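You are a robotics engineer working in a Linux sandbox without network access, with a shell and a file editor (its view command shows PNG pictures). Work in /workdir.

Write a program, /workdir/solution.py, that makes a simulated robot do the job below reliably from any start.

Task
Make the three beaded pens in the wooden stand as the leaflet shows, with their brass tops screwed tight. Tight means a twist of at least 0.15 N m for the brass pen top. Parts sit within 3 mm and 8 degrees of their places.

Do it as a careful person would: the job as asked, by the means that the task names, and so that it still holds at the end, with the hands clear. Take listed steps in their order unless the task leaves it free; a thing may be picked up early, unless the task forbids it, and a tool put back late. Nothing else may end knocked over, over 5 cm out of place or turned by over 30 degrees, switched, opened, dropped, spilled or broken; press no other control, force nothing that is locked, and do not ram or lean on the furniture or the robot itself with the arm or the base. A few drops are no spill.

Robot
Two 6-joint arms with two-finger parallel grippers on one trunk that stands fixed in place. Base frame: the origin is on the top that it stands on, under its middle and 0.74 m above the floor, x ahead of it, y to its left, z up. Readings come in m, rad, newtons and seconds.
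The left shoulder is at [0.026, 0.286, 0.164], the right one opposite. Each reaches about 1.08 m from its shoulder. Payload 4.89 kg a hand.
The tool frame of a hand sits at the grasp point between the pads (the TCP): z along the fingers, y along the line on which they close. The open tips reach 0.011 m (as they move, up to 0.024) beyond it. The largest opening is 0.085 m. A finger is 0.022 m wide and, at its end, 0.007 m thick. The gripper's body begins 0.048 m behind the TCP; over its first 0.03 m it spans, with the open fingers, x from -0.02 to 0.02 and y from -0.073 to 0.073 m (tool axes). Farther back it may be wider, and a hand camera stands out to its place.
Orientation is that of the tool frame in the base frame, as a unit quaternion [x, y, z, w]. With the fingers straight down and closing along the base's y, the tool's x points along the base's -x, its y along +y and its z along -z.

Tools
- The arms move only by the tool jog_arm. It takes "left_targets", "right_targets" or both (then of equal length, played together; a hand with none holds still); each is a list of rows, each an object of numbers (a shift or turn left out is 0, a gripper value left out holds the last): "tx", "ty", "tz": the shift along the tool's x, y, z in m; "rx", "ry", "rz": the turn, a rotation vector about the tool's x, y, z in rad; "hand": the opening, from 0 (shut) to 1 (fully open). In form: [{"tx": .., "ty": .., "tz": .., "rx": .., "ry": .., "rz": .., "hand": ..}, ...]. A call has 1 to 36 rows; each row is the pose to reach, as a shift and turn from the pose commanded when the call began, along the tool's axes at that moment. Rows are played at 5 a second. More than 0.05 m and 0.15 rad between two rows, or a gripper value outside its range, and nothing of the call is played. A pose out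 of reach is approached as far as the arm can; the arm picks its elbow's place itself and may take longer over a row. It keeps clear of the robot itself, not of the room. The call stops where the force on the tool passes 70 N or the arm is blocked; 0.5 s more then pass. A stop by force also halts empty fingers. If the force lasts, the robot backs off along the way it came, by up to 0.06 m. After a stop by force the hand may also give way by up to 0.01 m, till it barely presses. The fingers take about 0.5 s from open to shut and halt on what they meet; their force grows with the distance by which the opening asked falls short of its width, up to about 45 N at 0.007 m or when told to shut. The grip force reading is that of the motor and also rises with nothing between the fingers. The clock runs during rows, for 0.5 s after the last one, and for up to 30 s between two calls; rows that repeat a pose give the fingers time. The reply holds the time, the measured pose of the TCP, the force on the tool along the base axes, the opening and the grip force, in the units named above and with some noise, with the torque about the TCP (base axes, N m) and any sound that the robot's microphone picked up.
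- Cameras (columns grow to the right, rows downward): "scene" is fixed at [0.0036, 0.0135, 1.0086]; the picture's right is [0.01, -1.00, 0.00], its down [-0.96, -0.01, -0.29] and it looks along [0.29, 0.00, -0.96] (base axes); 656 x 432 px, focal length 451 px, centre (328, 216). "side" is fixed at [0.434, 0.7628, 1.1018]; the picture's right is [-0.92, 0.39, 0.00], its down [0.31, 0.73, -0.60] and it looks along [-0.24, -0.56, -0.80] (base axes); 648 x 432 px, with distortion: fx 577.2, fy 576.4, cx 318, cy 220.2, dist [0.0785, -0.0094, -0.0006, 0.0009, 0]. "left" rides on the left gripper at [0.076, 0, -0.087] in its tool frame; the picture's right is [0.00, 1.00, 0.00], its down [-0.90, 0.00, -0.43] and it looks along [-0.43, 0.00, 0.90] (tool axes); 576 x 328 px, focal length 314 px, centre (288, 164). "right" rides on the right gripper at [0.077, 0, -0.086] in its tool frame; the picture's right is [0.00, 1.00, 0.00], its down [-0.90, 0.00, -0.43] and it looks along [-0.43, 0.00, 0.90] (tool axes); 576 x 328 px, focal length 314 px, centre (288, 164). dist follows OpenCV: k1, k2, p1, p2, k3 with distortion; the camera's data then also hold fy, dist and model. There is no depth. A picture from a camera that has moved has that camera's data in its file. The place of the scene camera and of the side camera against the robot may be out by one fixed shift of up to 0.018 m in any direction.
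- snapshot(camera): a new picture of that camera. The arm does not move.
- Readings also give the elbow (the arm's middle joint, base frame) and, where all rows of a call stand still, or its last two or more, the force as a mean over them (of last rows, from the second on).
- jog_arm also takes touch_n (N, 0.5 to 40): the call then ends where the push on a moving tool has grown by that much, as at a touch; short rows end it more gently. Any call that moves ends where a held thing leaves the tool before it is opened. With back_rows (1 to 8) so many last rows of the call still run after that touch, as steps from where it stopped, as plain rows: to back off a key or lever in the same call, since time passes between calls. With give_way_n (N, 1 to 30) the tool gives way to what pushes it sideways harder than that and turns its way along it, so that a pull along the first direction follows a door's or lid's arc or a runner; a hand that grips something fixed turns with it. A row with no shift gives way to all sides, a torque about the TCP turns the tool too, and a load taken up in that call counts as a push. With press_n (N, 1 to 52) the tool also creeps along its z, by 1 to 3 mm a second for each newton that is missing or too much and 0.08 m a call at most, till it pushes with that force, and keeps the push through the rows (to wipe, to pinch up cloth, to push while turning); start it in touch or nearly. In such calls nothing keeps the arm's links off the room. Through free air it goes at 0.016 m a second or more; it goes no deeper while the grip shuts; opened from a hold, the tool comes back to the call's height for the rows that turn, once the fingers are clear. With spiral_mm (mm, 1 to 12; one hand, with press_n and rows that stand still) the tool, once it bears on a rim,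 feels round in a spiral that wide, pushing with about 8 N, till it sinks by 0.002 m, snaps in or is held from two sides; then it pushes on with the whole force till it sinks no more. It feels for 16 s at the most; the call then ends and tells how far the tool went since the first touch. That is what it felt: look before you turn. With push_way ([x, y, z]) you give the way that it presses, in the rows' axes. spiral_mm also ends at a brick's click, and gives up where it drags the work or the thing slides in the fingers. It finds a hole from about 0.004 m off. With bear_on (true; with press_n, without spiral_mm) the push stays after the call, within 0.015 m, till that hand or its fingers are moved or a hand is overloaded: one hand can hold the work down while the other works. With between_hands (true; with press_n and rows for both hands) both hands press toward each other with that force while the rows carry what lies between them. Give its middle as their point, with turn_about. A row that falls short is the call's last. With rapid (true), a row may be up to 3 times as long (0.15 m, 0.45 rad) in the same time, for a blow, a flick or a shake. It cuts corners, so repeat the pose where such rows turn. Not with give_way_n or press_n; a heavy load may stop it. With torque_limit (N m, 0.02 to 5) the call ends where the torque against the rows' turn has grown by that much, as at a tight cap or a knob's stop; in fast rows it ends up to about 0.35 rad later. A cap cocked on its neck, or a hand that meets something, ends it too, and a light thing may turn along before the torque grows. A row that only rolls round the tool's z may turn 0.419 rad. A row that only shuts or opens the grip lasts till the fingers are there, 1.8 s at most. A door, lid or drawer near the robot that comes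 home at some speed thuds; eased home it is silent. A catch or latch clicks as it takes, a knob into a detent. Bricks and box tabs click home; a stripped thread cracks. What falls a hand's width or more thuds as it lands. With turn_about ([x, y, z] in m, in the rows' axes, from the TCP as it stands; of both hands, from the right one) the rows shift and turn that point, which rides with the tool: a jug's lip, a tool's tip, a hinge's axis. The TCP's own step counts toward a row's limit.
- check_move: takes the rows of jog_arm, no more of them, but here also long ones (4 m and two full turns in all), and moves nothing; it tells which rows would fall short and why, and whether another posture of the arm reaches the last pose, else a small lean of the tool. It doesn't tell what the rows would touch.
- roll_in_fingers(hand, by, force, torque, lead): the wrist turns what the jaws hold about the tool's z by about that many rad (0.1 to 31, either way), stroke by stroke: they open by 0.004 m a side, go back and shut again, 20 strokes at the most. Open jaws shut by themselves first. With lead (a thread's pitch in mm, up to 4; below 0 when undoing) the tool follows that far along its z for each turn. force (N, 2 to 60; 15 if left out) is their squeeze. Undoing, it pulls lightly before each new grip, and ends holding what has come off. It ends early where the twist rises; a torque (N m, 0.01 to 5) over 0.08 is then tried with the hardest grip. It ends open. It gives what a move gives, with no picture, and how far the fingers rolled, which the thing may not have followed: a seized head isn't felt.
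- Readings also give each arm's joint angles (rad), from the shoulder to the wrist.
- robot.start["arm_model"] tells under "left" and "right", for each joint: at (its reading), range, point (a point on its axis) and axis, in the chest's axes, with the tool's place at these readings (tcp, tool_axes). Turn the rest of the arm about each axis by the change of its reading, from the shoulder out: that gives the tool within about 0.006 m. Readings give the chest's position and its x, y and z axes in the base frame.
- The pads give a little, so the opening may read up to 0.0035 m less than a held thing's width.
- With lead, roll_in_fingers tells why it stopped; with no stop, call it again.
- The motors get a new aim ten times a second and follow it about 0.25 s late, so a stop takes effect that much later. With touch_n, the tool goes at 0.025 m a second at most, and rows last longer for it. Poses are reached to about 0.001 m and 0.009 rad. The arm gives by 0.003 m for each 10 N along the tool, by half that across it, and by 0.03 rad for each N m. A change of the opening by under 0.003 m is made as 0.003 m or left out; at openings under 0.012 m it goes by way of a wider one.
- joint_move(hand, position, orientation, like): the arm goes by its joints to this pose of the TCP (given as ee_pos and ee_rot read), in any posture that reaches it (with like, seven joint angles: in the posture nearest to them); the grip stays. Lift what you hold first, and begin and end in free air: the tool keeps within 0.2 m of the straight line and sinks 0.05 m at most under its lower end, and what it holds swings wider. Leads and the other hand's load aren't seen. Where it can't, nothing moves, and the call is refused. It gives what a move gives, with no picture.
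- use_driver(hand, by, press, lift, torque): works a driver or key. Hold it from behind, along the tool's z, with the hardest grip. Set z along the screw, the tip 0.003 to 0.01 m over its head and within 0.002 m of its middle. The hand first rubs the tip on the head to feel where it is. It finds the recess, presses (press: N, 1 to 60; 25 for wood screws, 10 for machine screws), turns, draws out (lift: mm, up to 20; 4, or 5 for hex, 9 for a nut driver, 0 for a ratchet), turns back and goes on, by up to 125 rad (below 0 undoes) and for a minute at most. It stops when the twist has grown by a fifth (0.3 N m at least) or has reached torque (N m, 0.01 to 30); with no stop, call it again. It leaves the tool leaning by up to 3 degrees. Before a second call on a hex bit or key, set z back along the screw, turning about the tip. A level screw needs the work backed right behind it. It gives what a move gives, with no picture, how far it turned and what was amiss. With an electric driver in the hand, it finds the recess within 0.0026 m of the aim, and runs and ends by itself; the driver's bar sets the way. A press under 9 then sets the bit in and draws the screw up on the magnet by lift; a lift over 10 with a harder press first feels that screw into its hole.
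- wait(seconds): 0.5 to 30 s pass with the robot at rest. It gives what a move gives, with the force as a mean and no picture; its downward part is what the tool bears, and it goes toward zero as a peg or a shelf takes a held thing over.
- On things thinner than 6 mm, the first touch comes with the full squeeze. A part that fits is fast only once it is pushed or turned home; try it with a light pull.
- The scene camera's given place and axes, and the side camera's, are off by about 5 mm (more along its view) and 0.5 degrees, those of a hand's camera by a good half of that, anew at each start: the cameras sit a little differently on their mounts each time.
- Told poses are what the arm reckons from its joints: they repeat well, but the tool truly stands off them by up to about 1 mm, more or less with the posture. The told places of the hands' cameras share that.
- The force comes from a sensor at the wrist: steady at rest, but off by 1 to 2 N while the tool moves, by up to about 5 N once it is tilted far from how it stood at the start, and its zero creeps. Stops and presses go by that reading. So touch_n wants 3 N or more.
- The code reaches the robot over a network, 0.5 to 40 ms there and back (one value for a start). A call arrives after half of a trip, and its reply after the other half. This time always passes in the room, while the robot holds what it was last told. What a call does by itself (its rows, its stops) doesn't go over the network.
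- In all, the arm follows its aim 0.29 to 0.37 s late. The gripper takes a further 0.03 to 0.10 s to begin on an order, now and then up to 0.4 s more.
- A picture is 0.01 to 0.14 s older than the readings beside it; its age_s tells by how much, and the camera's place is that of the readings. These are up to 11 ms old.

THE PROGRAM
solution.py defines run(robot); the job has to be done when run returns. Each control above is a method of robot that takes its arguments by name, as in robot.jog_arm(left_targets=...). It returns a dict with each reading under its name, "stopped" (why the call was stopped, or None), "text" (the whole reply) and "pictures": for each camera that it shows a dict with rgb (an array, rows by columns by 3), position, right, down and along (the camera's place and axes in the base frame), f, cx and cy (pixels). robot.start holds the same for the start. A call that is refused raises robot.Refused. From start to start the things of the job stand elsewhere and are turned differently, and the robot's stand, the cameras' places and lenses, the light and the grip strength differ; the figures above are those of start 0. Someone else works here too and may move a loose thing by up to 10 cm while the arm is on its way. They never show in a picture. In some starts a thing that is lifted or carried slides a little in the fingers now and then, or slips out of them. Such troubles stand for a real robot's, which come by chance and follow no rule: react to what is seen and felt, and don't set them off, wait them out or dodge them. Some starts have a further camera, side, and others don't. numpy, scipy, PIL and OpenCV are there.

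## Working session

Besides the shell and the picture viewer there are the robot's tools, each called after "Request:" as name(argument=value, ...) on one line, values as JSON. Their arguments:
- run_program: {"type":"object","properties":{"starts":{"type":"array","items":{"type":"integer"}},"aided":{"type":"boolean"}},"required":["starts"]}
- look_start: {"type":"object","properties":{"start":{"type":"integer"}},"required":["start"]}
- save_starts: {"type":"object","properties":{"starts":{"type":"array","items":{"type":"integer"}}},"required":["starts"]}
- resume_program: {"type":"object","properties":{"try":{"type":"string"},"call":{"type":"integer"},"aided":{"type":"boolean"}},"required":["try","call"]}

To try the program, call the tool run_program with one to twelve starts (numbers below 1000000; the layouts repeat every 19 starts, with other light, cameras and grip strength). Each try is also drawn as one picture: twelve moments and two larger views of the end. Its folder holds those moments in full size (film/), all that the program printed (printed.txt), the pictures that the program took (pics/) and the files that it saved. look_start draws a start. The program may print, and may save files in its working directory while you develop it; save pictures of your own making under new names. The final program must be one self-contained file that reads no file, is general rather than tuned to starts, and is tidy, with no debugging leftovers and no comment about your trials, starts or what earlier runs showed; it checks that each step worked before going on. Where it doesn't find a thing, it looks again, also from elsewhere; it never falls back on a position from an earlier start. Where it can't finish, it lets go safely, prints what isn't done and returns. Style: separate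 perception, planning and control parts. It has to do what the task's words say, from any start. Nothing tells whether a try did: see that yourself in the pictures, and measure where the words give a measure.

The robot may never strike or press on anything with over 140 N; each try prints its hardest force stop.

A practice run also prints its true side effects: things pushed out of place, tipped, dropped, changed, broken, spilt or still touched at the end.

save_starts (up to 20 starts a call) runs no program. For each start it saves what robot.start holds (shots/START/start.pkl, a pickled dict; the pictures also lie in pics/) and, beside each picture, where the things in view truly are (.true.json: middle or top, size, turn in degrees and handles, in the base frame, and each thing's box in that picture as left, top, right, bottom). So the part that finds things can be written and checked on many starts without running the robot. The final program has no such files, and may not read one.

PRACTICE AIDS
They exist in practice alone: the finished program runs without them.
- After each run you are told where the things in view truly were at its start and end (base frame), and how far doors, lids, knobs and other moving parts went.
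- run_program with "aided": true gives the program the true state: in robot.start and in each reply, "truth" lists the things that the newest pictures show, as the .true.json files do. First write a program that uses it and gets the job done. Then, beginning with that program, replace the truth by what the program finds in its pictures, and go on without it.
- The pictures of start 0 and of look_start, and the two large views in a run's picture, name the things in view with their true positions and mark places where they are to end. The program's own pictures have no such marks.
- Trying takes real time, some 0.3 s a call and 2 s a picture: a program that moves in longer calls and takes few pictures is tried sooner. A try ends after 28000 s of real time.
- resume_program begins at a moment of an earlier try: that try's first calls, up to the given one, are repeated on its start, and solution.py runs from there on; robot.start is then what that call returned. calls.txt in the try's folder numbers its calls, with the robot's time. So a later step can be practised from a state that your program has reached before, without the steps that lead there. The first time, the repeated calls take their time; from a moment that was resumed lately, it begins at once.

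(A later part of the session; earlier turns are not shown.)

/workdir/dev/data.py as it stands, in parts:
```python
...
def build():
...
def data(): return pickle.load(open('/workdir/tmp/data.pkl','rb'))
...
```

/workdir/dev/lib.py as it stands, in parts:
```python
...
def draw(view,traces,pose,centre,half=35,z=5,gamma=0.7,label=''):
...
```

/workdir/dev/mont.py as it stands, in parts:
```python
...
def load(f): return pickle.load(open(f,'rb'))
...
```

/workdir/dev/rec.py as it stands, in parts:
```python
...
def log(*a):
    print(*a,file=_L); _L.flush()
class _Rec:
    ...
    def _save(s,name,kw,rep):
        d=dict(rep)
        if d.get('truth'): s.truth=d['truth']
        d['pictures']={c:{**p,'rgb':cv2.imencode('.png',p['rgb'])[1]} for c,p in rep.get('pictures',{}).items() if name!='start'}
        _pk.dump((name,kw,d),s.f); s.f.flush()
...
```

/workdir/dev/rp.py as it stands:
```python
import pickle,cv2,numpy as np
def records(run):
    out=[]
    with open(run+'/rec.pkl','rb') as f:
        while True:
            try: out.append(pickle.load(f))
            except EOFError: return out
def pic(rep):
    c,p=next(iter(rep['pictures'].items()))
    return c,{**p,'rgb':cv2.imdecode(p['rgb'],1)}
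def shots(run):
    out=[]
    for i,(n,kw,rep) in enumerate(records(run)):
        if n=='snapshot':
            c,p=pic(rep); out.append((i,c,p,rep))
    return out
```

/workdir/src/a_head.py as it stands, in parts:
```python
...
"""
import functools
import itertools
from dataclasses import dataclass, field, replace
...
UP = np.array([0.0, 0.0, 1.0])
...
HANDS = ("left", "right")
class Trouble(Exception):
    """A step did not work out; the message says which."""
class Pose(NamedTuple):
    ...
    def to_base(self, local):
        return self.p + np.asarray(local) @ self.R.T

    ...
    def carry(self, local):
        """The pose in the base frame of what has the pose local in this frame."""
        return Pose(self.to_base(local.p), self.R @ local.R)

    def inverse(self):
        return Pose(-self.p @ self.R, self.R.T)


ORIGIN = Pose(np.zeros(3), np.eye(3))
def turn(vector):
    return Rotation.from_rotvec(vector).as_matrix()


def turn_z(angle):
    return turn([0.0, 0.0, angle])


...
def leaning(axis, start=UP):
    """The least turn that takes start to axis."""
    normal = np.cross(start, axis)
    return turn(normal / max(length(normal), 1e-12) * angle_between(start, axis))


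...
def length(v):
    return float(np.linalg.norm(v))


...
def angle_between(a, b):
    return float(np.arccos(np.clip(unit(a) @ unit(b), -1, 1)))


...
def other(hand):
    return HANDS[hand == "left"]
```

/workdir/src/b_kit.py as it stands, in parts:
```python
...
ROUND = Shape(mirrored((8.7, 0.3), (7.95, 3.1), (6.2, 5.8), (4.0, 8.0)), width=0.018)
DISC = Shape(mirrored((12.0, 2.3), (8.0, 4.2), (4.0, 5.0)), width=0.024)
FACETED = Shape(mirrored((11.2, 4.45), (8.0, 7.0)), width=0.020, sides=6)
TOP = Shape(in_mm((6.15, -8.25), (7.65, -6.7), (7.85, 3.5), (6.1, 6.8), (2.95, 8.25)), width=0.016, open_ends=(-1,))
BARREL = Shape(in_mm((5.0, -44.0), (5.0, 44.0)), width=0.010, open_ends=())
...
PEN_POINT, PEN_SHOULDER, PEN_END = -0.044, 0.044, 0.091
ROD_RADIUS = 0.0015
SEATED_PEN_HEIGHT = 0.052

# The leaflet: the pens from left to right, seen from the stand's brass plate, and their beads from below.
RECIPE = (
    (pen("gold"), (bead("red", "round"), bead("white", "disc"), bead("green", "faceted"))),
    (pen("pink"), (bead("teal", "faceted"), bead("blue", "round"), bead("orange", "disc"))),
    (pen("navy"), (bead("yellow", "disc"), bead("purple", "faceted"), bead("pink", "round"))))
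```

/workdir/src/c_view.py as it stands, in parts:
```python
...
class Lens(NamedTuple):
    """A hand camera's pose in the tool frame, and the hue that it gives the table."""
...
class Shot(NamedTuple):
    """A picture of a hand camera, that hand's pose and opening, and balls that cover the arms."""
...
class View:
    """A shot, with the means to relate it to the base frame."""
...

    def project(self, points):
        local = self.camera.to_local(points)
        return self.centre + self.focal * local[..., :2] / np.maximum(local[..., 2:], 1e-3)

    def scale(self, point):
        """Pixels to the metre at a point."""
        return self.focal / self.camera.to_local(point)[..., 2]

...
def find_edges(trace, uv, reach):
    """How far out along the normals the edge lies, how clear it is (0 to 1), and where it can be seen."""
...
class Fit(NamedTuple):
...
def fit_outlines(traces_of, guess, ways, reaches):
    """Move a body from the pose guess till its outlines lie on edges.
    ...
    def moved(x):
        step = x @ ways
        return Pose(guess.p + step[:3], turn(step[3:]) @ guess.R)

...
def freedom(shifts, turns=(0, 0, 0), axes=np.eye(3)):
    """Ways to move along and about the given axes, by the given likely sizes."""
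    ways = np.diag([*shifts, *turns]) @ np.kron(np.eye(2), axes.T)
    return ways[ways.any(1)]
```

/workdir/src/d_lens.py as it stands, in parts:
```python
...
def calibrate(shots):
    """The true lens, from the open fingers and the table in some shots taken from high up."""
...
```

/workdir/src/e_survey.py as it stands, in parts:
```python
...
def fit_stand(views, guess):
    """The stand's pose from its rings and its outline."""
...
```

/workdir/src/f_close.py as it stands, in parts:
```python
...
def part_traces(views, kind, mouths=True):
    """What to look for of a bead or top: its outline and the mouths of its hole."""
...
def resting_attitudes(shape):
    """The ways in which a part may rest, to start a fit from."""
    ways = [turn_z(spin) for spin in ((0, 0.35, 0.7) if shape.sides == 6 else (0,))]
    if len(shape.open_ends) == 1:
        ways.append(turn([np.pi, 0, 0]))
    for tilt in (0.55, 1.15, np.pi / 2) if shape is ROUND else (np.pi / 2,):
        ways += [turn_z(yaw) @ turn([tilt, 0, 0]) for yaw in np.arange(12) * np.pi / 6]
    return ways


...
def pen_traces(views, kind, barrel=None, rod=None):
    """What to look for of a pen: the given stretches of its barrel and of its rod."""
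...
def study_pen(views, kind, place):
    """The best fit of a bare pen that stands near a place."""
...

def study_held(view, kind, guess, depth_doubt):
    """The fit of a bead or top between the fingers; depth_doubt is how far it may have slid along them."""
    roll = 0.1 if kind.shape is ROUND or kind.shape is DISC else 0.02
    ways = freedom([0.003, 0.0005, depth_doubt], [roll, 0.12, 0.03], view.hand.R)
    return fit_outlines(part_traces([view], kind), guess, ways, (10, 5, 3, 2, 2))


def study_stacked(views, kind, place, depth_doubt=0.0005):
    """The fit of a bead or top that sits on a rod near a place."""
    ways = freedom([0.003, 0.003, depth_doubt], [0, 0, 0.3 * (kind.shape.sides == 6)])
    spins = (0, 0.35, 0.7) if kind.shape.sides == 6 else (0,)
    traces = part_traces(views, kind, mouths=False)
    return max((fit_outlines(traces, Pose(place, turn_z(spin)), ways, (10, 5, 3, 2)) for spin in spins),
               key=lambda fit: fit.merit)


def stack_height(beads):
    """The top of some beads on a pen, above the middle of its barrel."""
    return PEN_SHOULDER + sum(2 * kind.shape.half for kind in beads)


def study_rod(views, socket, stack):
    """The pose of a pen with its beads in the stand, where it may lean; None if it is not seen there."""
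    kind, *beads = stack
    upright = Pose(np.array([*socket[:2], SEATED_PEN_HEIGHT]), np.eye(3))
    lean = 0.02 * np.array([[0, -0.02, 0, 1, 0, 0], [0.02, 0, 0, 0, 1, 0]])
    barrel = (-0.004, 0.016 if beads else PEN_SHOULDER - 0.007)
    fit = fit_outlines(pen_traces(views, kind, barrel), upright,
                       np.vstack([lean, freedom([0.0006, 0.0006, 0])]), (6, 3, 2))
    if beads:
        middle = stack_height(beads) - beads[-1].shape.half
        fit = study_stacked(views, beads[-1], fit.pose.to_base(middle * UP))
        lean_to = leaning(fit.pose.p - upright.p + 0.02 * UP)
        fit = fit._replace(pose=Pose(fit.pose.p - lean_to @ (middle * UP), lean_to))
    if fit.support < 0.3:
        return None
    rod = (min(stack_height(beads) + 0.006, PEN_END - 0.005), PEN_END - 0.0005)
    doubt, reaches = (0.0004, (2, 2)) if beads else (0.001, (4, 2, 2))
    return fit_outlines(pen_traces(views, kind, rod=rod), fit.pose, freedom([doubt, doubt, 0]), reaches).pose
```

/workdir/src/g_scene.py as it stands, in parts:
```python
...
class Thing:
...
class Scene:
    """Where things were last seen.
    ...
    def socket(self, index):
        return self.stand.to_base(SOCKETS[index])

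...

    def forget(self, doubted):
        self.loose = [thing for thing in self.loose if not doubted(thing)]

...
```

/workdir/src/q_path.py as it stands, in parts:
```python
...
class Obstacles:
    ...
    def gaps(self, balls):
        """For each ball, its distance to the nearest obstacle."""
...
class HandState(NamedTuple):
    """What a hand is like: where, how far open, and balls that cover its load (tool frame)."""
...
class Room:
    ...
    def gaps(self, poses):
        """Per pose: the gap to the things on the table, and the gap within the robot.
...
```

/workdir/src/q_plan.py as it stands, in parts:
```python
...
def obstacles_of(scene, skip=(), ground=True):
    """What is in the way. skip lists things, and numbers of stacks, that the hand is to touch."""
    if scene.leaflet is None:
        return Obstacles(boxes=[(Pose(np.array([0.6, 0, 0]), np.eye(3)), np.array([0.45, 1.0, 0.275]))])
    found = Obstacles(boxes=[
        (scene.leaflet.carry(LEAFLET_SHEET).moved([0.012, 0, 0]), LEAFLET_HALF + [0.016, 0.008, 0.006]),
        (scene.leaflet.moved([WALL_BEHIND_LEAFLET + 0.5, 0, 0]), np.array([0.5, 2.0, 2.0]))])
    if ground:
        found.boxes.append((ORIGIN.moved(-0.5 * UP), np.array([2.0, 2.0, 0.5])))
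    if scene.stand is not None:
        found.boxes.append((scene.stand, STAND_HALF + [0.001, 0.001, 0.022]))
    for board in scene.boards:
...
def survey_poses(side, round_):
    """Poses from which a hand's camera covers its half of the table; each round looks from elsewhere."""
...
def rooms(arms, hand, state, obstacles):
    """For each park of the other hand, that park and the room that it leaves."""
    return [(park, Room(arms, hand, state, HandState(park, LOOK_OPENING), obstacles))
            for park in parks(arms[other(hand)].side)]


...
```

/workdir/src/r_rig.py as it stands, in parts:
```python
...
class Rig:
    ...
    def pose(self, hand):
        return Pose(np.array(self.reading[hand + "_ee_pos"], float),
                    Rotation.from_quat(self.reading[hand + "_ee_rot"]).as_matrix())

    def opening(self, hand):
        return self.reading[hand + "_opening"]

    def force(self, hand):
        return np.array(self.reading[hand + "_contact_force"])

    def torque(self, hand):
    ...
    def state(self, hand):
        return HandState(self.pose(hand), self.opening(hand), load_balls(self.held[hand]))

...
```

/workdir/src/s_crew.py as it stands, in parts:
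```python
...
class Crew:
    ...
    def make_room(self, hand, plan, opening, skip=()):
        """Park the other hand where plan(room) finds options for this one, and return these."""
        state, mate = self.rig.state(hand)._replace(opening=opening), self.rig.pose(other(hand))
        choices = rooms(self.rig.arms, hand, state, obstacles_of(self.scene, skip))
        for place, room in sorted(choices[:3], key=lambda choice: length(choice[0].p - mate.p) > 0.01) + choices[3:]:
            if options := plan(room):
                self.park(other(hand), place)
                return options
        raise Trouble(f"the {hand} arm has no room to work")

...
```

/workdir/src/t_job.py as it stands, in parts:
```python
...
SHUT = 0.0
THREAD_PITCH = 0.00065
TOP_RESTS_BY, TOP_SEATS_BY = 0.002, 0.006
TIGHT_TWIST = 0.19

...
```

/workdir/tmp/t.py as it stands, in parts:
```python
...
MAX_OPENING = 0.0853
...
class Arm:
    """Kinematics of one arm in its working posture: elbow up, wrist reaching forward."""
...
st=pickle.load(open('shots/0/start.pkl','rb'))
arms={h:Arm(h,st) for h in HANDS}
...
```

```bash
cd /workdir && python3 - <<'E'
def sub(f,a,b,n=1):
    s=open(f).read(); assert s.count(a)>=1,(f,a); open(f,'w').write(s.replace(a,b) if n==0 else s.replace(a,b,n))
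sub('src/a_head.py','import functools\n','import copy\nimport functools\n')
sub('src/c_view.py','''    def project(self, points):''','''    def in_hand(self):
        """The same view, related to the tool frame instead."""
        twin = copy.copy(self)
        twin.hand, twin.camera = ORIGIN, self.hand.inverse().carry(self.camera)
        return twin

    def project(self, points):''')
s=open('src/f_close.py').read()
a=s.index('def study_held'); b=s.index('def study_stacked')
s=s[:a]+'''def shift_of(view, thing):
    """How far a thing stands from where it was seen before; None if it is gone."""
    if thing.kind.shape is BARREL:
        traces = pen_traces([view], thing.kind, (-0.008, PEN_SHOULDER - 0.007))
        ways = freedom([0, 0.002, 0], axes=view.hand.R)
    else:
        traces, ways = part_traces([view], thing.kind), freedom([0.002, 0.002, 0])
    fit = fit_outlines(traces, thing.pose, ways, (8, 4, 2, 2))
    return fit.pose.p - thing.pose.p if fit.support > 0.4 else None


def as_gripped(thing, hand):
    """A thing as the shut fingers of a hand hold it: midway, and straight if it has straight sides."""
    p, R = hand.inverse().carry(thing.pose)
    if thing.kind.shape not in (ROUND, DISC):
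        R = leaning(R[:, 2] * [1, 0, 1], R[:, 2]) @ R
    return Thing(thing.kind, Pose(p * [1, 0, 1], R))


def spins_of(shape):
    return [turn_z(spin) for spin in ((0, 0.35, 0.7) if shape is FACETED else (0,))]


def study_held(views, held):
    """The fit, in the tool frame, of a part between the fingers."""
    views, shape = [view.in_hand() for view in views], held.kind.shape
    if shape is BARREL:
        return fit_outlines(pen_traces(views, held.kind, (PEN_POINT + 0.012, 0.02)), held.pose,
                            freedom([0, 0.0005, 0], [0.01, 0, 0]), (6, 3, 2))
    ways = freedom([0.003, 0.0005, 0.0002], [0.1 if shape in (ROUND, DISC) else 0.02, 0.12, 0.2])
    return max((fit_outlines(part_traces(views, held.kind), Pose(held.pose.p, held.pose.R @ spin), ways,
                             (10, 5, 3, 2, 2)) for spin in spins_of(shape)), key=lambda fit: fit.merit)


'''+s[b:]
s=s.replace('''    ways = freedom([0.003, 0.003, depth_doubt], [0, 0, 0.3 * (kind.shape.sides == 6)])
    spins = (0, 0.35, 0.7) if kind.shape.sides == 6 else (0,)
    traces = part_traces(views, kind, mouths=False)
    return max((fit_outlines(traces, Pose(place, turn_z(spin)), ways, (10, 5, 3, 2)) for spin in spins),
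''','''    ways = freedom([0.003, 0.003, depth_doubt], [0, 0, 0.3 * (kind.shape is FACETED)])
    traces = part_traces(views, kind, mouths=False)
    return max((fit_outlines(traces, Pose(place, spin), ways, (10, 5, 3, 2)) for spin in spins_of(kind.shape)),
''')
s=s.replace('''    ways = [turn_z(spin) for spin in ((0, 0.35, 0.7) if shape.sides == 6 else (0,))]
''','''    ways = spins_of(shape)
''')
a=s.index('def study_rod')
s=s[:a]+'''def study_seated(views, socket, kind, bare):
    """The fit of the barrel of a pen in the stand, where it may lean."""
    lean = 0.02 * np.array([[0, -0.02, 0, 1, 0, 0], [0.02, 0, 0, 0, 1, 0]])
    barrel = (-0.004, PEN_SHOULDER - 0.007 if bare else 0.016)
    return fit_outlines(pen_traces(views, kind, barrel), Pose(np.array([*socket[:2], SEATED_PEN_HEIGHT]), np.eye(3)),
                        np.vstack([lean, freedom([0.0006, 0.0006, 0])]), (6, 3, 2))


def lean_toward(socket, point):
    """The attitude of a pen in a socket whose axis passes through a point."""
    return leaning(point - [*socket[:2], SEATED_PEN_HEIGHT - 0.02])


def study_last(views, socket, stack, depth_doubt=0.0005):
    """The fit of the last part of a stack, and the height on the pen at which its middle belongs."""
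    fit = study_seated(views, socket, stack[0], len(stack) == 1)
    if len(stack) == 1:
        return fit, 0.0
    last = stack[-1].shape
    height = PEN_END - TOP_RESTS_BY + last.half if last is TOP else stack_height(stack[1:]) - last.half
    return study_stacked(views, stack[-1], fit.pose.to_base(height * UP), depth_doubt), height


def last_in_place(views, socket, stack):
    fit, _ = study_last(views, socket, stack)
    return fit.support > 0.4 and fit.hits > 8


def study_rod(views, socket, stack):
    """The pose of a pen with its beads in the stand; None if it is not seen there."""
    fit, height = study_last(views, socket, stack)
    if fit.support < 0.3:
        return None
    R = lean_toward(socket, fit.pose.p) if height else fit.pose.R
    rod = (min(stack_height(stack[1:]) + 0.006, PEN_END - 0.005), PEN_END - 0.0005)
    doubt, reaches = (0.0004, (2, 2)) if height else (0.001, (4, 2, 2))
    return fit_outlines(pen_traces(views, stack[0], rod=rod), Pose(fit.pose.p - R @ (height * UP), R),
                        freedom([doubt, doubt, 0]), reaches).pose


def study_top(views, socket, stack):
    """The pose of the top on a pen, with z along the pen; None if it is not seen there."""
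    fit, _ = study_last(views, socket, stack, 0.003)
    return Pose(fit.pose.p, lean_toward(socket, fit.pose.p)) if fit.support > 0.45 and fit.hits > 20 else None


def barrel_aside(view, kind, place):
    """How far a pen's barrel stands from a place, along the line on which the fingers close; or None."""
    fit = fit_outlines(pen_traces([view], kind, (-0.012, 0.015)), Pose(place, np.eye(3)),
                       freedom([0, 0.003, 0], [0.02, 0, 0], view.hand.R), (12, 6, 3, 2))
    return fit.pose.p - place if fit.support > 0.4 else None


'''
open('src/f_close.py','w').write(s)
sub('src/b_kit.py','''SEATED_PEN_HEIGHT = 0.052
''','''SEATED_PEN_HEIGHT = 0.052

# How far the rod reaches into a top that rests on it and into one that is screwed home, and the thread's pitch.
TOP_RESTS_BY, TOP_SEATS_BY = 0.002, 0.006
THREAD_PITCH = 0.00065
''')
sub('src/t_job.py','''THREAD_PITCH = 0.00065
TOP_RESTS_BY, TOP_SEATS_BY = 0.002, 0.006
''','')
sub('src/g_scene.py','''    def forget(self, doubted):''','''    def confirm_stand(self, views):
        """Renew the stand's pose from close views."""
        fit = fit_stand(views, self.stand)
        if fit.support < 0.3:
            raise Trouble("the stand is no longer where it was")
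        self.stand = fit.pose

    def forget(self, doubted):''')
sub('src/r_rig.py','''    def force(self, hand):
        return np.array(self.reading[hand + "_contact_force"])
''','''    def roll(self, hand):
        return self.reading[hand + "_joint angles"][-1]
''')
E
cat > dev/spy.py <<'E'
# ---- dev spy: logs results of perception and steps ----
def _mm(v): return '['+' '.join('%.1f'%(1000*x) for x in v)+']'
_R=[None]
def _truth(kind,near):
    r=_R[0]
    if not r or not r.truth: return None
    nm='top' if kind.shape is TOP else (('blue' if kind.colour=='navy' else kind.colour)+' beadable' if kind.shape is BARREL else kind.name)
    c=[t for t in r.truth if nm in t['name']]
    if not c: return None
    return min(c,key=lambda t:length(np.array(t['centre'])-near))
def _err(kind,pose,up=0):
    p=pose.to_base(UP*(0.0235 if kind.shape is BARREL else 0))
    t=_truth(kind,p)
    return '' if t is None else ' ERR'+_mm(p-t['centre'])+' ttilt %s'%t.get('tilt')
def _fit(f): return '%s tilt %.1f sup %.2f hits %.0f'%(_mm(f.pose.p),np.degrees(angle_between(f.pose.R[:,2],UP)),f.support,f.hits)
def _spy(owner,name,show):
    fn=owner[name] if isinstance(owner,dict) else getattr(owner,name)
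    def w(*a,**k):
        try: r=fn(*a,**k)
        except Trouble as e:
            if not getattr(e,'_l',0): log('  #%d t%.0f %s TROUBLE %s'%(_R[0].n,_R[0].t,name,e)); e._l=1
            raise
        try: s=show(r,*a,**k)
        except Exception as e: s='spyfail %r'%e
        if s is not None: log('  #%d t%.0f %s %s'%(_R[0].n,_R[0].t,name,s))
        return r
    if isinstance(owner,dict): owner[name]=w
    else: setattr(owner,name,w)
_G=globals()
_spy(_G,'study_part',lambda f,v,k,*a:'%s n%d %s%s'%(k.name,len(v),_fit(f),_err(k,f.pose)))
_spy(_G,'study_pen',lambda f,v,k,*a:'%s %s%s'%(k.name,_fit(f),_err(k,f.pose)))
_spy(_G,'shift_of',lambda r,v,t:'None' if r is None else _mm(r)+_err(t.kind,t.pose.moved(r)))
_spy(_G,'study_held',lambda f,v,h:'was %s now %s%s'%(_mm(h.pose.p),_fit(f),_err(h.kind,v[-1].hand.carry(f.pose))))
_spy(_G,'study_last',lambda r,v,so,st,*a:'%s n%d %s%s'%(st[-1].name,len(v),_fit(r[0]),_err(st[-1],r[0].pose)))
_spy(_G,'study_rod',lambda r,v,so,st:'None' if r is None else 'tip '+_mm(r.to_base(PEN_END*UP))+_err(st[0],r))
_spy(_G,'fit_stand',lambda f,v,g:_fit(f)+' d'+_mm(f.pose.p-g.p))
_spy(_G,'barrel_aside',lambda r,*a:'None' if r is None else _mm(r))
_spy(_G,'reaches',lambda r,ar,sc,th,*a:'%s %d'%(th.kind.name,len(r))+(' %s cost %.1f'%(r[0].hand,r[0].grasp.cost) if r else ''))
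_spy(Scene,'take_in',lambda r,s,v:'%d views; '%len(v)+', '.join('%s %s'%(t.kind.name,_mm(t.pose.p[:2])) for t in s.loose))
_spy(Rig,'feel_along',lambda r,s,h,w,st,*a:'%s went %.1f of %.1f z %.1f F %s %s'%(h,r*1000,st[-1][0]*1000,1000*s.pose(h).p[2],s.reading[h+'_contact_force'],s.reading['stopped']))
_spy(Rig,'agrees',lambda r,*a:None if r else 'NO')
_spy(Job,'take',lambda r,s,t:'%s opening %.1f'%(r,1000*s.rig.opening(r)))
_spy(Job,'stroke',lambda r,s,h,*a:'%s -> %s z %.1f F %s'%(a,r,1000*s.rig.pose(h).p[2],s.rig.reading[h+'_contact_force']))
_spy(Job,'add',lambda r,s,i,k:'DONE %s cpu %.0f'%(k.name,_tm.process_time()))
_spy(Job,'tighten',lambda r,s,i:'DONE %d'%i)
for _n in ('set_down','hold_barrel'): _spy(Job,_n,lambda *a:'')
_run=run
def run(robot):
    _R[0]=_Rec(robot)
    try: _run(_R[0])
    except Exception: log(_tb.format_exc()); print(_tb.format_exc()[-300:])
    log('END calls %d t %.0f'%(_R[0].n,_R[0].t))
E
sed -i "s/        if d.get('truth'): s.truth=d\['truth'\]/        if d.get('truth'): s.truth=d['truth']\n        s.t=d.get('time',getattr(s,'t',0))/" dev/rec.py
cat > dev/build.sh <<'E'
#!/bin/bash
# dev/build.sh [final]
cd /workdir
if [ "$1" = final ]; then cat src/*.py > solution.py; else cat src/*.py dev/rec.py dev/spy.py $1 > solution.py; fi
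python3 -c "import solution" && rm -rf __pycache__ log.txt
E
chmod +x dev/build.sh; dev/build.sh; python3 -c "
import sys; sys.path.insert(0,'dev')
from rp import *
r=records('runs/016_start10'); print([k for k in r[1][2]])"
```

```text
['stopped', 'text', 'time', 'left_ee_pos', 'left_ee_rot', 'left_contact_force', 'left_torque', 'left_opening', 'left_finger_force', 'left_joint angles', 'left_elbow', 'right_ee_pos', 'right_ee_rot', 'right_contact_force', 'right_torque', 'right_opening', 'right_finger_force', 'right_joint angles', 'right_elbow', "left joints allow a turn about the tool's z of", 'chest position', 'chest axes', 'truth', 'pictures']
```

Request:
run_program(starts=[0], aided=true)

```text
start 0: the program ran to its end; ended at 61 s after 36 calls; force stops 0; side effects: pn pen0 is still touched; picture: runs/017_start0/film.png
truly, at the start (base frame, m): wooden pen stand middle [0.209, -0.041, 0.02], turned -100.0 degrees; red round bead middle [0.244, 0.248, 0.016], turned 38.0 degrees; white disc bead middle [0.305, 0.17, 0.018], turned -90.0 degrees; green faceted bead middle [0.255, 0.332, 0.007], turned 65.0 degrees; gold beadable pen middle [0.29, -0.35, 0.075], turned -90.0 degrees; teal faceted bead middle [0.394, 0.318, 0.007], turned -153.0 degrees; blue round bead middle [0.306, 0.017, 0.008], turned -170.0 degrees; orange disc bead middle [0.305, 0.23, 0.018], turned -90.0 degrees; pink beadable pen middle [0.29, -0.23, 0.075], turned -90.0 degrees; yellow disc bead middle [0.195, 0.23, 0.018], turned -90.0 degrees; purple faceted bead middle [0.142, 0.253, 0.007], turned 156.0 degrees; pink round bead middle [0.247, 0.192, 0.016], turned -170.0 degrees; blue beadable pen middle [0.29, -0.29, 0.075], turned -90.0 degrees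; brass pen top middle [0.375, -0.28, 0.008], turned 44.0 degrees; brass pen top middle [0.241, -0.243, 0.016], turned -9.0 degrees; brass pen top middle [0.238, -0.333, 0.016], turned 167.0 degrees
truly, at the end (base frame, m): wooden pen stand middle [0.209, -0.041, 0.02], turned -100.0 degrees; red round bead middle [0.244, 0.248, 0.016], turned 38.0 degrees; white disc bead middle [0.305, 0.17, 0.018], turned -90.0 degrees; green faceted bead middle [0.255, 0.332, 0.007], turned 65.0 degrees; gold beadable pen middle [0.29, -0.35, 0.161], turned -90.0 degrees; teal faceted bead middle [0.394, 0.318, 0.007], turned -153.0 degrees; blue round bead middle [0.306, 0.017, 0.008], turned -170.0 degrees; orange disc bead middle [0.305, 0.23, 0.018], turned -90.0 degrees; pink beadable pen middle [0.29, -0.23, 0.075], turned -90.0 degrees; yellow disc bead middle [0.195, 0.23, 0.018], turned -90.0 degrees; purple faceted bead middle [0.142, 0.253, 0.007], turned 156.0 degrees; pink round bead middle [0.247, 0.192, 0.016], turned -170.0 degrees; blue beadable pen middle [0.29, -0.29, 0.075], turned -90.0 degrees; brass pen top middle [0.375, -0.28, 0.008], turned 44.0 degrees; brass pen top middle [0.241, -0.243, 0.016], turned -9.0 degrees; brass pen top middle [0.238, -0.333, 0.016], turned 167.0 degrees
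~~~^^^^^^^^^^^^^^^^^^^^^^^^^^^^^^^^^^^^^^
  File "solution.py", line 1884, in aim
    yaws = self.crew.make_room(hand, plan, opening, [index])
  File "solution.py", line 1722, in make_room
    raise Trouble(f"the {hand} arm has no room to work")
<run_path>.Trouble: the right arm has no room to work
```

```bash
cd /workdir && cat runs/017_start0/log.txt | head -30; python3 -c "
import sys; sys.path.insert(0,'dev')
from rp import *
r=records('runs/017_start0')
print(r[-1][2]['text'][:1500]); print(r[-1][2][\"right joints allow a turn about the tool's z of\"] if \"right joints allow a turn about the tool's z of\" in r[-1][2] else list(r[-1][2]))"
```

```text
  #19 t25 fit_stand [209.5 -40.8 0.0] tilt 0.0 sup 0.70 hits 211 d[-2.5 -0.8 0.0]
  #19 t25 take_in 4 views; gold pen [290.0 -346.0], red round bead [244.0 248.0], white disc bead [304.0 172.0], green faceted bead [254.0 334.0], brass top [374.0 -280.0], brass top [242.0 -242.0], brass top [238.0 -332.0], pink pen [290.0 -226.0], teal faceted bead [394.0 320.0], blue round bead [306.0 18.0], orange disc bead [304.0 232.0], navy pen [290.0 -288.0], yellow disc bead [194.0 232.0], purple faceted bead [140.0 254.0], pink round bead [246.0 192.0]
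  #19 t25 reaches gold pen 106 right cost 0.1
  #27 t45 study_pen gold pen [290.1 -350.2 52.0] tilt 0.4 sup 0.60 hits 82 ERR[0.1 -0.1 0.5] ttilt 0
  #27 t45 reaches gold pen 106 right cost 0.0
  #30 t48 shift_of [0.1 0.0 0.0] ERR[0.2 -0.0 0.5] ttilt 0
  #34 t57 feel_along right went 84.8 of 85.0 z 100.6 F [0.3, 0.0, 0.5] None
  #36 t61 take right opening 9.9
  #36 t61 add TROUBLE the right arm has no room to work
Traceback (most recent call last):
  File "solution.py", line 2130, in run
    try: _run(_R[0])
         ~~~~^^^^^^^
  File "solution.py", line 2054, in run
    Job(robot).work()
    ~~~~~~~~~~~~~~~^^
  File "solution.py", line 2046, in work
    self.add(index, (first, *beads, BRASS_TOP)[layer])
    ~~~~~~~~^^^^^^^^^^^^^^^^^^^^^^^^^^^^^^^^^^^^^^^^^^
  File "solution.py", line 2099, in w
    try: r=fn(*a,**k)
           ~~^^^^^^^^
  File "solution.py", line 1944, in add
    (self.fit_pen if kind.shape is BARREL else self.fit_on_rod)(hand, index)
    ~~~~~~~~~~~~~~~~~~~~~~~~~~~~~~~~~~~~~~~~~~~~~~~~~~~~~~~~~~~^^^^^^^^^^^^^
  File "solution.py", line 1924, in fit_pen
    _, yaw = self.aim(hand, index, ring, SEATED_PEN_HEIGHT)
             ~~~~~~~~^^^^^^^^^^^^^^^^^^^^^^^^^^^^^^^^^^^^^^
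  File "solution.py", line 1884, in aim
    yaws = self.crew.make_room(hand, plan, opening, [index])
time: 60.9
left_ee_pos: [0.3402, 0.42, 0.359]
left_ee_rot: [0.0, 1.0, -0.002, 0.0]
left_contact_force: [0.0, -0.4, -0.2]
left_torque: [0.04, 0.0, 0.0]
left_opening: 0.0408
left_finger_force: 0.1
left_joint angles: [-0.501, -0.59, 0.0, 1.944, 1.353, 1.569, -0.501]
left_elbow: [-0.1439, 0.3, 0.517]
right_ee_pos: [0.2898, -0.3493, 0.186]
right_ee_rot: [0.609, 0.793, -0.002, 0.003]
right_contact_force: [-0.1, -0.5, -0.5]
right_torque: [0.07, -0.02, -0.02]
right_opening: 0.0099
right_finger_force: 43.9
right_joint angles: [-0.286, -0.749, 0.0, 2.442, 1.696, 1.576, 1.023]
right_elbow: [-0.2151, -0.332, 0.4751]
right joints allow a turn about the tool's z of: [1.92, -4.014]
chest position: [0.0, -0.0001, 0.1639]
chest axes: [[1.0, 0.0, 0.0], [0.0, 1.0, 0.0], [0.0, 0.0, 1.0]]
[1.92, -4.014]
```

```bash
cd /workdir && cat > tmp/a.py <<'E'
import sys; sys.path.insert(0,'dev')
from lib import *
D=data()
for k in (0,5,16):
  d=D[k]; arms={h:Arm(h,d['start']) for h in HANDS}
  for h in HANDS:
    room=rooms(arms,h,HandState(ORIGIN,MAX_OPENING),obstacles_of(Scene()))[0][1]
    for r in range(3):
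        a,b=room.gaps(survey_poses(arms[h].side,r)); print(k,h,r,(a*1000).round(),(b*1000).round())
E
python3 tmp/a.py
```

```text
0 left 0 [-36.  33.  33.] [ 99. 112. 113.]
0 left 1 [-63.  25.  43.  43. -62.] [ 83. 111. 113. 112.  56.]
0 left 2 [-58.  -2.  43.  13. -77.] [111. 112. 113. 113.  72.]
0 right 0 [-36.  33.  33.] [100. 112. 113.]
0 right 1 [-63.  25.  43.  43. -62.] [ 83. 111. 113. 112.  56.]
0 right 2 [-58.  -2.  43.  13. -77.] [111. 112. 113. 112.  73.]
5 left 0 [-36.  33.  33.] [100. 112. 113.]
5 left 1 [-63.  25.  43.  43. -62.] [ 83. 111. 113. 112.  56.]
5 left 2 [-58.  -2.  43.  13. -78.] [111. 112. 112. 112.  73.]
5 right 0 [-37.  33.  33.] [ 99. 112. 113.]
5 right 1 [-63.  25.  43.  43. -62.] [ 83. 111. 113. 112.  56.]
5 right 2 [-58.  -3.  43.  13. -78.] [111. 112. 113. 112.  72.]
16 left 0 [-36.  33.  33.] [ 99. 112. 113.]
16 left 1 [-63.  25.  43.  43. -62.] [ 83. 111. 113. 112.  56.]
16 left 2 [-58.  -2.  43.  13. -78.] [111. 112. 113. 112.  72.]
16 right 0 [-36.  33.  33.] [100. 112. 113.]
16 right 1 [-63.  25.  43.  43. -62.] [ 83. 111. 113. 112.  56.]
16 right 2 [-58.  -2.  43.  13. -77.] [111. 112. 112. 112.  72.]
```

```bash
cd /workdir && cat > dev/sub.py <<'E'
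def sub(f,a,b,n=1):
    f='/workdir/src/'+f if '/' not in f else f
    s=open(f).read(); assert s.count(a)>=1,(f,a); open(f,'w').write(s.replace(a,b) if n==0 else s.replace(a,b,n))
def cut(f,a,b,new):
    """replace from marker a up to (not including) marker b"""
    f='/workdir/src/'+f if '/' not in f else f
    s=open(f).read(); i=s.index(a); j=s.index(b,i+1) if b else len(s); open(f,'w').write(s[:i]+new+s[j:])
E
python3 - <<'E'
import sys; sys.path.insert(0,'dev')
from sub import *
sub('q_plan.py','Pose(np.array([0.6, 0, 0]), np.eye(3)), np.array([0.45, 1.0, 0.275])','ORIGIN.moved([0.7, 0, 0]), np.array([0.42, 1.0, 0.275])')
sub('s_crew.py','''        state, mate = self.rig.state(hand)._replace(opening=opening), self.rig.pose(other(hand))
        choices = rooms(self.rig.arms, hand, state, obstacles_of(self.scene, skip))
''','''        mate = self.rig.pose(other(hand))
        choices = rooms(self.rig.arms, hand, HandState(ORIGIN, opening), obstacles_of(self.scene, skip))
''')
E
python3 tmp/a.py | head -3; dev/build.sh
```

```text
0 left 0 [33. 33. 33.] [ 99. 112. 113.]
0 left 1 [43. 43. 43. 43. 43.] [ 83. 111. 113. 112.  56.]
0 left 2 [72. 43. 43. 24. 13.] [111. 112. 113. 113.  72.]
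```

Request:
run_program(starts=[0], aided=true)

```text
start 0: the program ran to its end; ended at 121 s after 71 calls; force stops 0; side effects: none; picture: runs/018_start0/film.png
truly, at the start (base frame, m): wooden pen stand middle [0.209, -0.041, 0.02], turned -100.0 degrees; red round bead middle [0.244, 0.248, 0.016], turned 38.0 degrees; white disc bead middle [0.305, 0.17, 0.018], turned -90.0 degrees; green faceted bead middle [0.255, 0.332, 0.007], turned 65.0 degrees; gold beadable pen middle [0.29, -0.35, 0.075], turned -90.0 degrees; teal faceted bead middle [0.394, 0.318, 0.007], turned -153.0 degrees; blue round bead middle [0.306, 0.017, 0.008], turned -170.0 degrees; orange disc bead middle [0.305, 0.23, 0.018], turned -90.0 degrees; pink beadable pen middle [0.29, -0.23, 0.075], turned -90.0 degrees; yellow disc bead middle [0.195, 0.23, 0.018], turned -90.0 degrees; purple faceted bead middle [0.142, 0.253, 0.007], turned 156.0 degrees; pink round bead middle [0.247, 0.192, 0.016], turned -170.0 degrees; blue beadable pen middle [0.29, -0.29, 0.075], turned -90.0 degrees; brass pen top middle [0.375, -0.28, 0.008], turned 44.0 degrees; brass pen top middle [0.241, -0.243, 0.016], turned -9.0 degrees; brass pen top middle [0.238, -0.333, 0.016], turned 167.0 degrees
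truly, at the end (base frame, m): wooden pen stand middle [0.209, -0.041, 0.02], turned -100.0 degrees; red round bead middle [0.244, 0.248, 0.016], turned 38.0 degrees; white disc bead middle [0.305, 0.17, 0.018], turned -90.0 degrees; green faceted bead middle [0.255, 0.332, 0.007], turned 65.0 degrees; gold beadable pen middle [0.22, 0.024, 0.075], turned -14.0 degrees; teal faceted bead middle [0.394, 0.318, 0.007], turned -153.0 degrees; blue round bead middle [0.306, 0.017, 0.008], turned -170.0 degrees; orange disc bead middle [0.305, 0.23, 0.018], turned -90.0 degrees; pink beadable pen middle [0.29, -0.23, 0.075], turned -90.0 degrees; yellow disc bead middle [0.195, 0.23, 0.018], turned -90.0 degrees; purple faceted bead middle [0.142, 0.253, 0.007], turned 156.0 degrees; pink round bead middle [0.247, 0.192, 0.016], turned -170.0 degrees; blue beadable pen middle [0.29, -0.29, 0.075], turned -90.0 degrees; brass pen top middle [0.375, -0.28, 0.008], turned 44.0 degrees; brass pen top middle [0.241, -0.243, 0.016], turned -9.0 degrees; brass pen top middle [0.238, -0.333, 0.016], turned 167.0 degrees
                                                                    ~~~~~~~~~~^^^^^^
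  File "solution.py", line 1863, in fetch
    thing = self.crew.find(kind)
  File "solution.py", line 1796, in find
    raise Trouble(f"the {kind.name} was not found")
<run_path>.Trouble: the pink pen was not found
```

```bash
cd /workdir && cat > dev/L <<'E'
#!/bin/bash
# dev/L run-dir-prefix : log without traceback frames
grep -v '^    \|^  File\|^Traceback' /workdir/runs/$1*/log.txt | cut -c1-${2:-210}
E
chmod +x dev/L; dev/L 018
cat >> dev/lib.py <<'E'
def run_views(run):
    """views of a recorded run by call number (lens calibrated like the program does)"""
    r=records(glob.glob('/workdir/runs/'+run+'*')[0]); last=r[0][2]; S={}
    for i,(n,kw,rep) in enumerate(r):
        if isinstance(rep,dict) and 'left_ee_pos' in rep: last=rep
        if n=='snapshot':
            c,p=pic(rep); S[i]=(c,Shot(p,Pose(np.array(last[c+'_ee_pos']),Rotation.from_quat(last[c+'_ee_rot']).as_matrix()),last[c+'_opening']),rep.get('truth'))
    f='/workdir/tmp/lens_%s.pkl'%run
    if not os.path.exists(f):
        L={h:calibrate([s for c,s,_ in S.values() if c==h][:3]) for h in HANDS}
        pickle.dump({h:(tuple(l.mount),l.cast) for h,l in L.items()},open(f,'wb'))
    L={h:Lens(Pose(*m),c) for h,(m,c) in pickle.load(open(f,'rb')).items()}
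    class Lazy(dict):
        def __missing__(s,i):
            V=View(S[i][1],L[S[i][0]]); V.truth=S[i][2]; V.name=S[i][0]; s[i]=V; return V
    out=Lazy(); out.numbers=list(S); return out
def sheet(V,nums,cols=3):
    ims=[]
    for i in nums:
        im=V[i].rgb.astype(np.uint8).copy(); cv2.putText(im,'%d %s'%(i,V[i].name),(4,16),0,0.55,(255,0,0),2); ims.append(im)
    while len(ims)%cols: ims.append(ims[0]*0)
    cv2.imwrite('/workdir/tmp/a.png',np.vstack([np.hstack(ims[i:i+cols]) for i in range(0,len(ims),cols)])[...,::-1])
E
cat > dev/S <<'E'
#!/usr/bin/env python3
import sys; sys.path.insert(0,'/workdir/dev')
from lib import *
V=run_views(sys.argv[1]); a,b=map(int,sys.argv[2:4]); n=[i for i in V.numbers if a<=i<=b]; print(n); sheet(V,n,3 if len(n)>4 else 2)
E
chmod +x dev/S; dev/S 018 40 71
```

```text
  #25 t29 fit_stand [209.6 -41.2 0.0] tilt 0.0 sup 0.73 hits 220 d[-2.4 -1.2 0.0]
  #25 t29 take_in 6 views; gold pen [290.0 -346.0], gold pen [248.0 -332.0], red round bead [244.0 248.0], white disc bead [304.0 172.0], green faceted bead [254.0 332.0], brass top [238.0 -332.0], brass top [3
  #25 t29 reaches gold pen 46 right cost 0.2
  #33 t55 study_pen gold pen [289.8 -349.9 52.0] tilt 0.3 sup 0.55 hits 77 ERR[-0.1 0.2 0.5] ttilt 0
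  #33 t55 reaches gold pen 58 right cost 0.1
  #36 t59 shift_of [-0.1 -0.1 0.0] ERR[-0.2 0.0 0.5] ttilt 0
  #40 t68 feel_along right went 84.3 of 85.0 z 101.3 F [0.2, 0.0, 0.7] None
  #42 t72 take right opening 9.9
  #48 t81 study_held was [-0.2 -0.0 49.3] now [-0.2 0.0 49.3] tilt 179.7 sup 0.57 hits 30 ERR[-0.2 0.0 0.2] ttilt 0
  #48 t81 fit_stand [208.6 -40.4 0.0] tilt 0.0 sup 0.51 hits 216 d[-1.0 0.7 0.0]
  #51 t88 feel_along right went 36.1 of 37.5 z 101.4 F [-0.6, -1.1, 3.4] None
  #54 t91 study_last gold pen n1 [220.1 23.6 52.0] tilt 0.0 sup 0.45 hits 7 ERR[0.1 -0.4 0.5] ttilt 0
  #58 t96 study_last gold pen n2 [220.3 23.6 52.0] tilt 0.2 sup 0.47 hits 14 ERR[0.3 -0.3 0.5] ttilt 0
  #58 t96 add DONE gold pen cpu 19
  #58 t96 reaches pink pen 122 right cost 0.0
  #64 t106 study_pen pink pen [290.0 -230.6 52.0] tilt 0.2 sup 0.53 hits 72 ERR[-0.1 -0.7 0.5] ttilt 0
  #67 t111 study_pen pink pen [289.9 -230.0 52.0] tilt 0.2 sup 0.50 hits 101 ERR[-0.0 0.1 0.5] ttilt 0
  #71 t121 study_pen pink pen [290.0 -229.9 52.0] tilt 0.2 sup 0.51 hits 138 ERR[0.0 0.1 0.5] ttilt 0
  #71 t121 add TROUBLE the pink pen was not found
<run_path>.Trouble: the pink pen was not found

END calls 71 t 121
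[45, 48, 54, 58, 61, 64, 67, 71]
```

View /workdir/tmp/a.png

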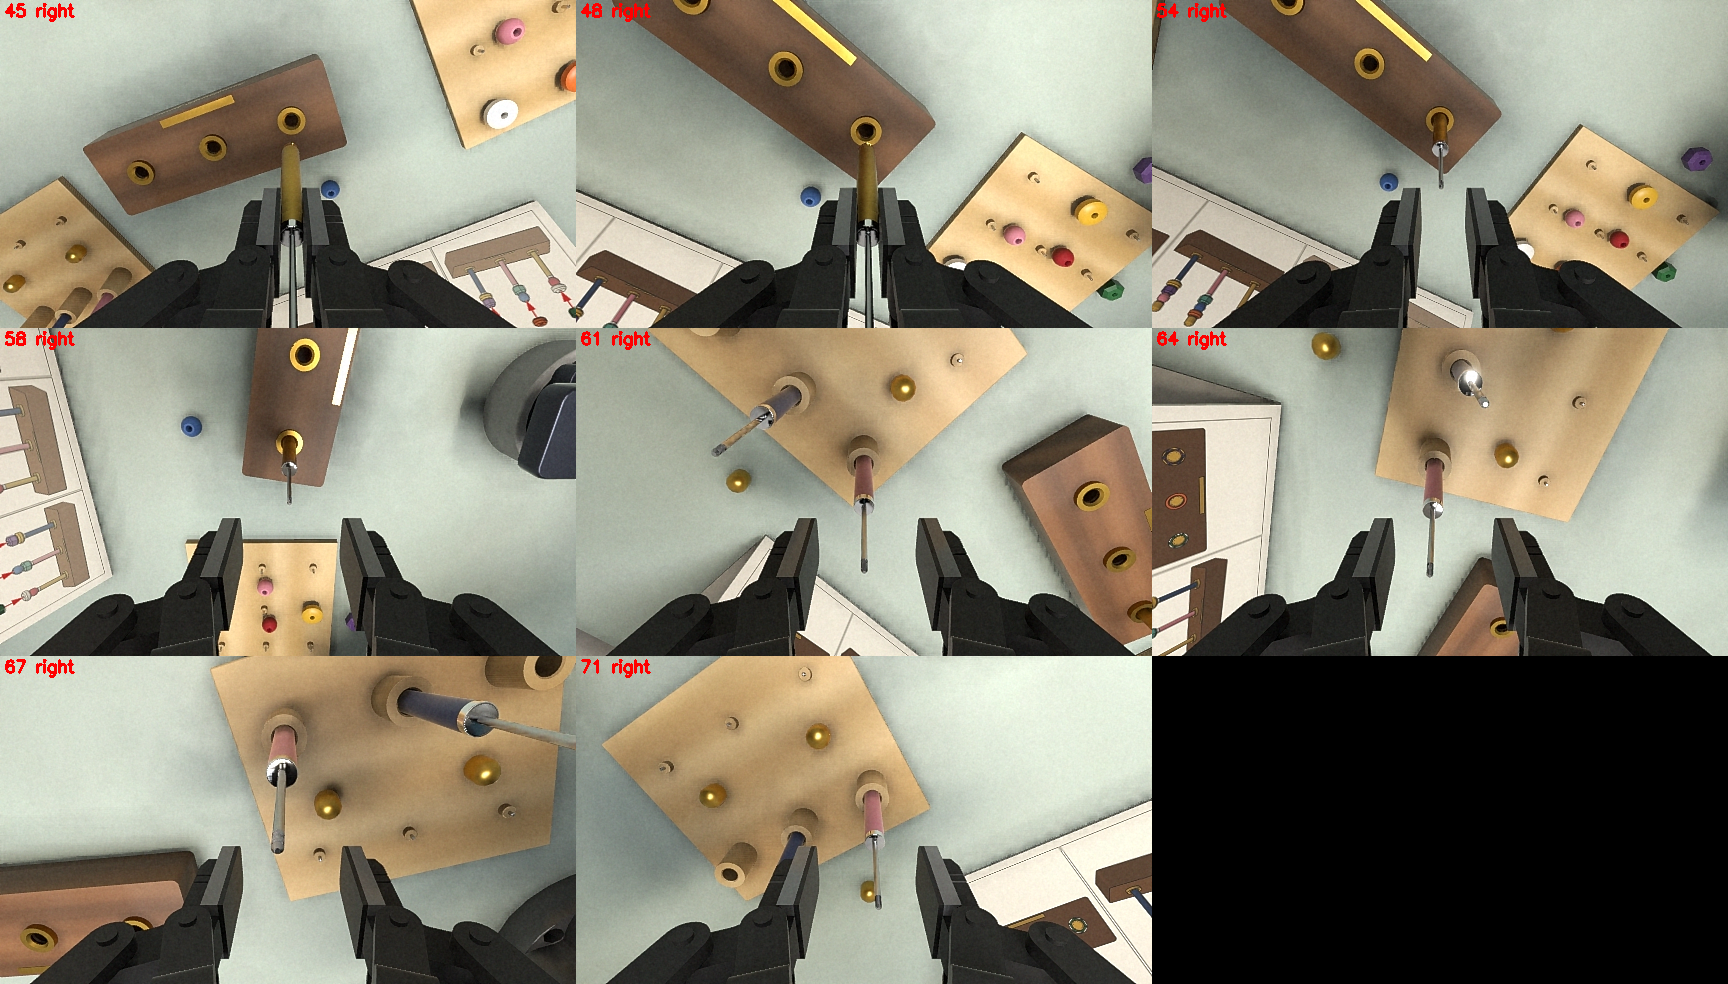

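```bash
cd /workdir && cat > tmp/a.py <<'E'
import sys; sys.path.insert(0,'dev')
from lib import *
np.set_printoptions(suppress=True,precision=1,linewidth=200)
V=run_views('018'); K=pen('pink')
vs=[V[i] for i in (61,64,67,71)]
f=study_pen(vs,K,np.array([.29,-.23,.052]))
tr=pen_traces(vs,K,(-0.008, PEN_SHOULDER - 0.007),(PEN_SHOULDER + 0.008, PEN_END - 0.002))(f.pose)
for t in tr:
    o,c,s=find_edges(t,t.view.project(f.pose.to_base(t.points)),2); sc=t.view.scale(f.pose.to_base(t.points))
    n=len(o)//2
    print('off mm',(o/sc*1000)[:n][::2],(o/sc*1000)[n:][::2],'clear',c[:n].mean().round(2),c[n:].mean().round(2))
ims=[draw(v,tr,f.pose,f.pose.to_base(.055*UP),half=75,z=3,gamma=.8) for v in vs]
g=Pose(np.array([-.0002,0,.0493]),turn([np.pi,0,0]))
for i in (45,48):
    v=V[i].in_hand(); ims.append(draw(v,pen_traces([v],pen('gold'),(-.04,.04))(g),g,g.to_base(.02*UP),half=75,z=3,gamma=.7))
cv2.imwrite('tmp/a.png',np.vstack([np.hstack(ims[:3]),np.hstack(ims[3:])])[...,::-1])
E
python3 tmp/a.py
```

```text
off mm [ 0.  -0.3 -0.2  0.1 -0.   0.1  0.1] [ 0.2 -0.9 -0.5 -0.4 -0.3 -0.4 -0.3] clear 0.19 0.59
off mm [-0.3 -0.3 -0.3 -0.1 -0.3 -0.2 -0.1] [-1.  -0.2 -0.1 -0.1  0.1  0.1  0.1] clear 0.77 0.38
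off mm [ 0.1  0.  -0.1 -0.  -0.1] [ 0.2  0.4  0.2  0.4 -0.6] clear 0.24 0.17
off mm [ 0.2 -0.8  0.3 -0.8 -0.1 -0.2 -0.3] [-0.1 -0.  -0.  -0.1  0.1  0.1 -0.3] clear 0.7 0.87
off mm [-0.4 -0.4 -0.4 -0.2 -0.1 -0.1 -0.1 -0.1 -0.1 -0.1 -0.1] [-0.5 -0.6 -0.6 -0.5 -0.6 -0.6 -0.6 -0.6 -0.6 -0.4 -0.5] clear 0.95 0.96
off mm [-0.5 -0.5 -0.4 -0.5 -0.6 -0.4 -0.5 -0.5 -0.4 -0.5 -0.5] [-0.6 -0.2 -0.1 -0.3 -0.3 -0.3 -0.2 -0.1 -0.2 -0.2 -0.2] clear 0.98 0.94
off mm [ 0.4  0.5 -0.5 -0.5 -0.5 -0.5 -0.5 -0.4 -0.4  0.3  0.3 -0.3] [-0.3  0.6  0.1  0.1 -0.1 -0.1 -0.   0.   0.   0.1  0.1  0. ] clear 0.24 0.61
off mm [-0.3 -0.2 -0.1 -0.1 -0.2 -0.2 -0.1 -0.8 -0.7 -0.2 -0.1] [-0.4 -0.8 -0.2 -0.4 -0.6 -0.3  0.7 -0.7 -0.5 -0.6 -0.5] clear 0.68 0.57
```

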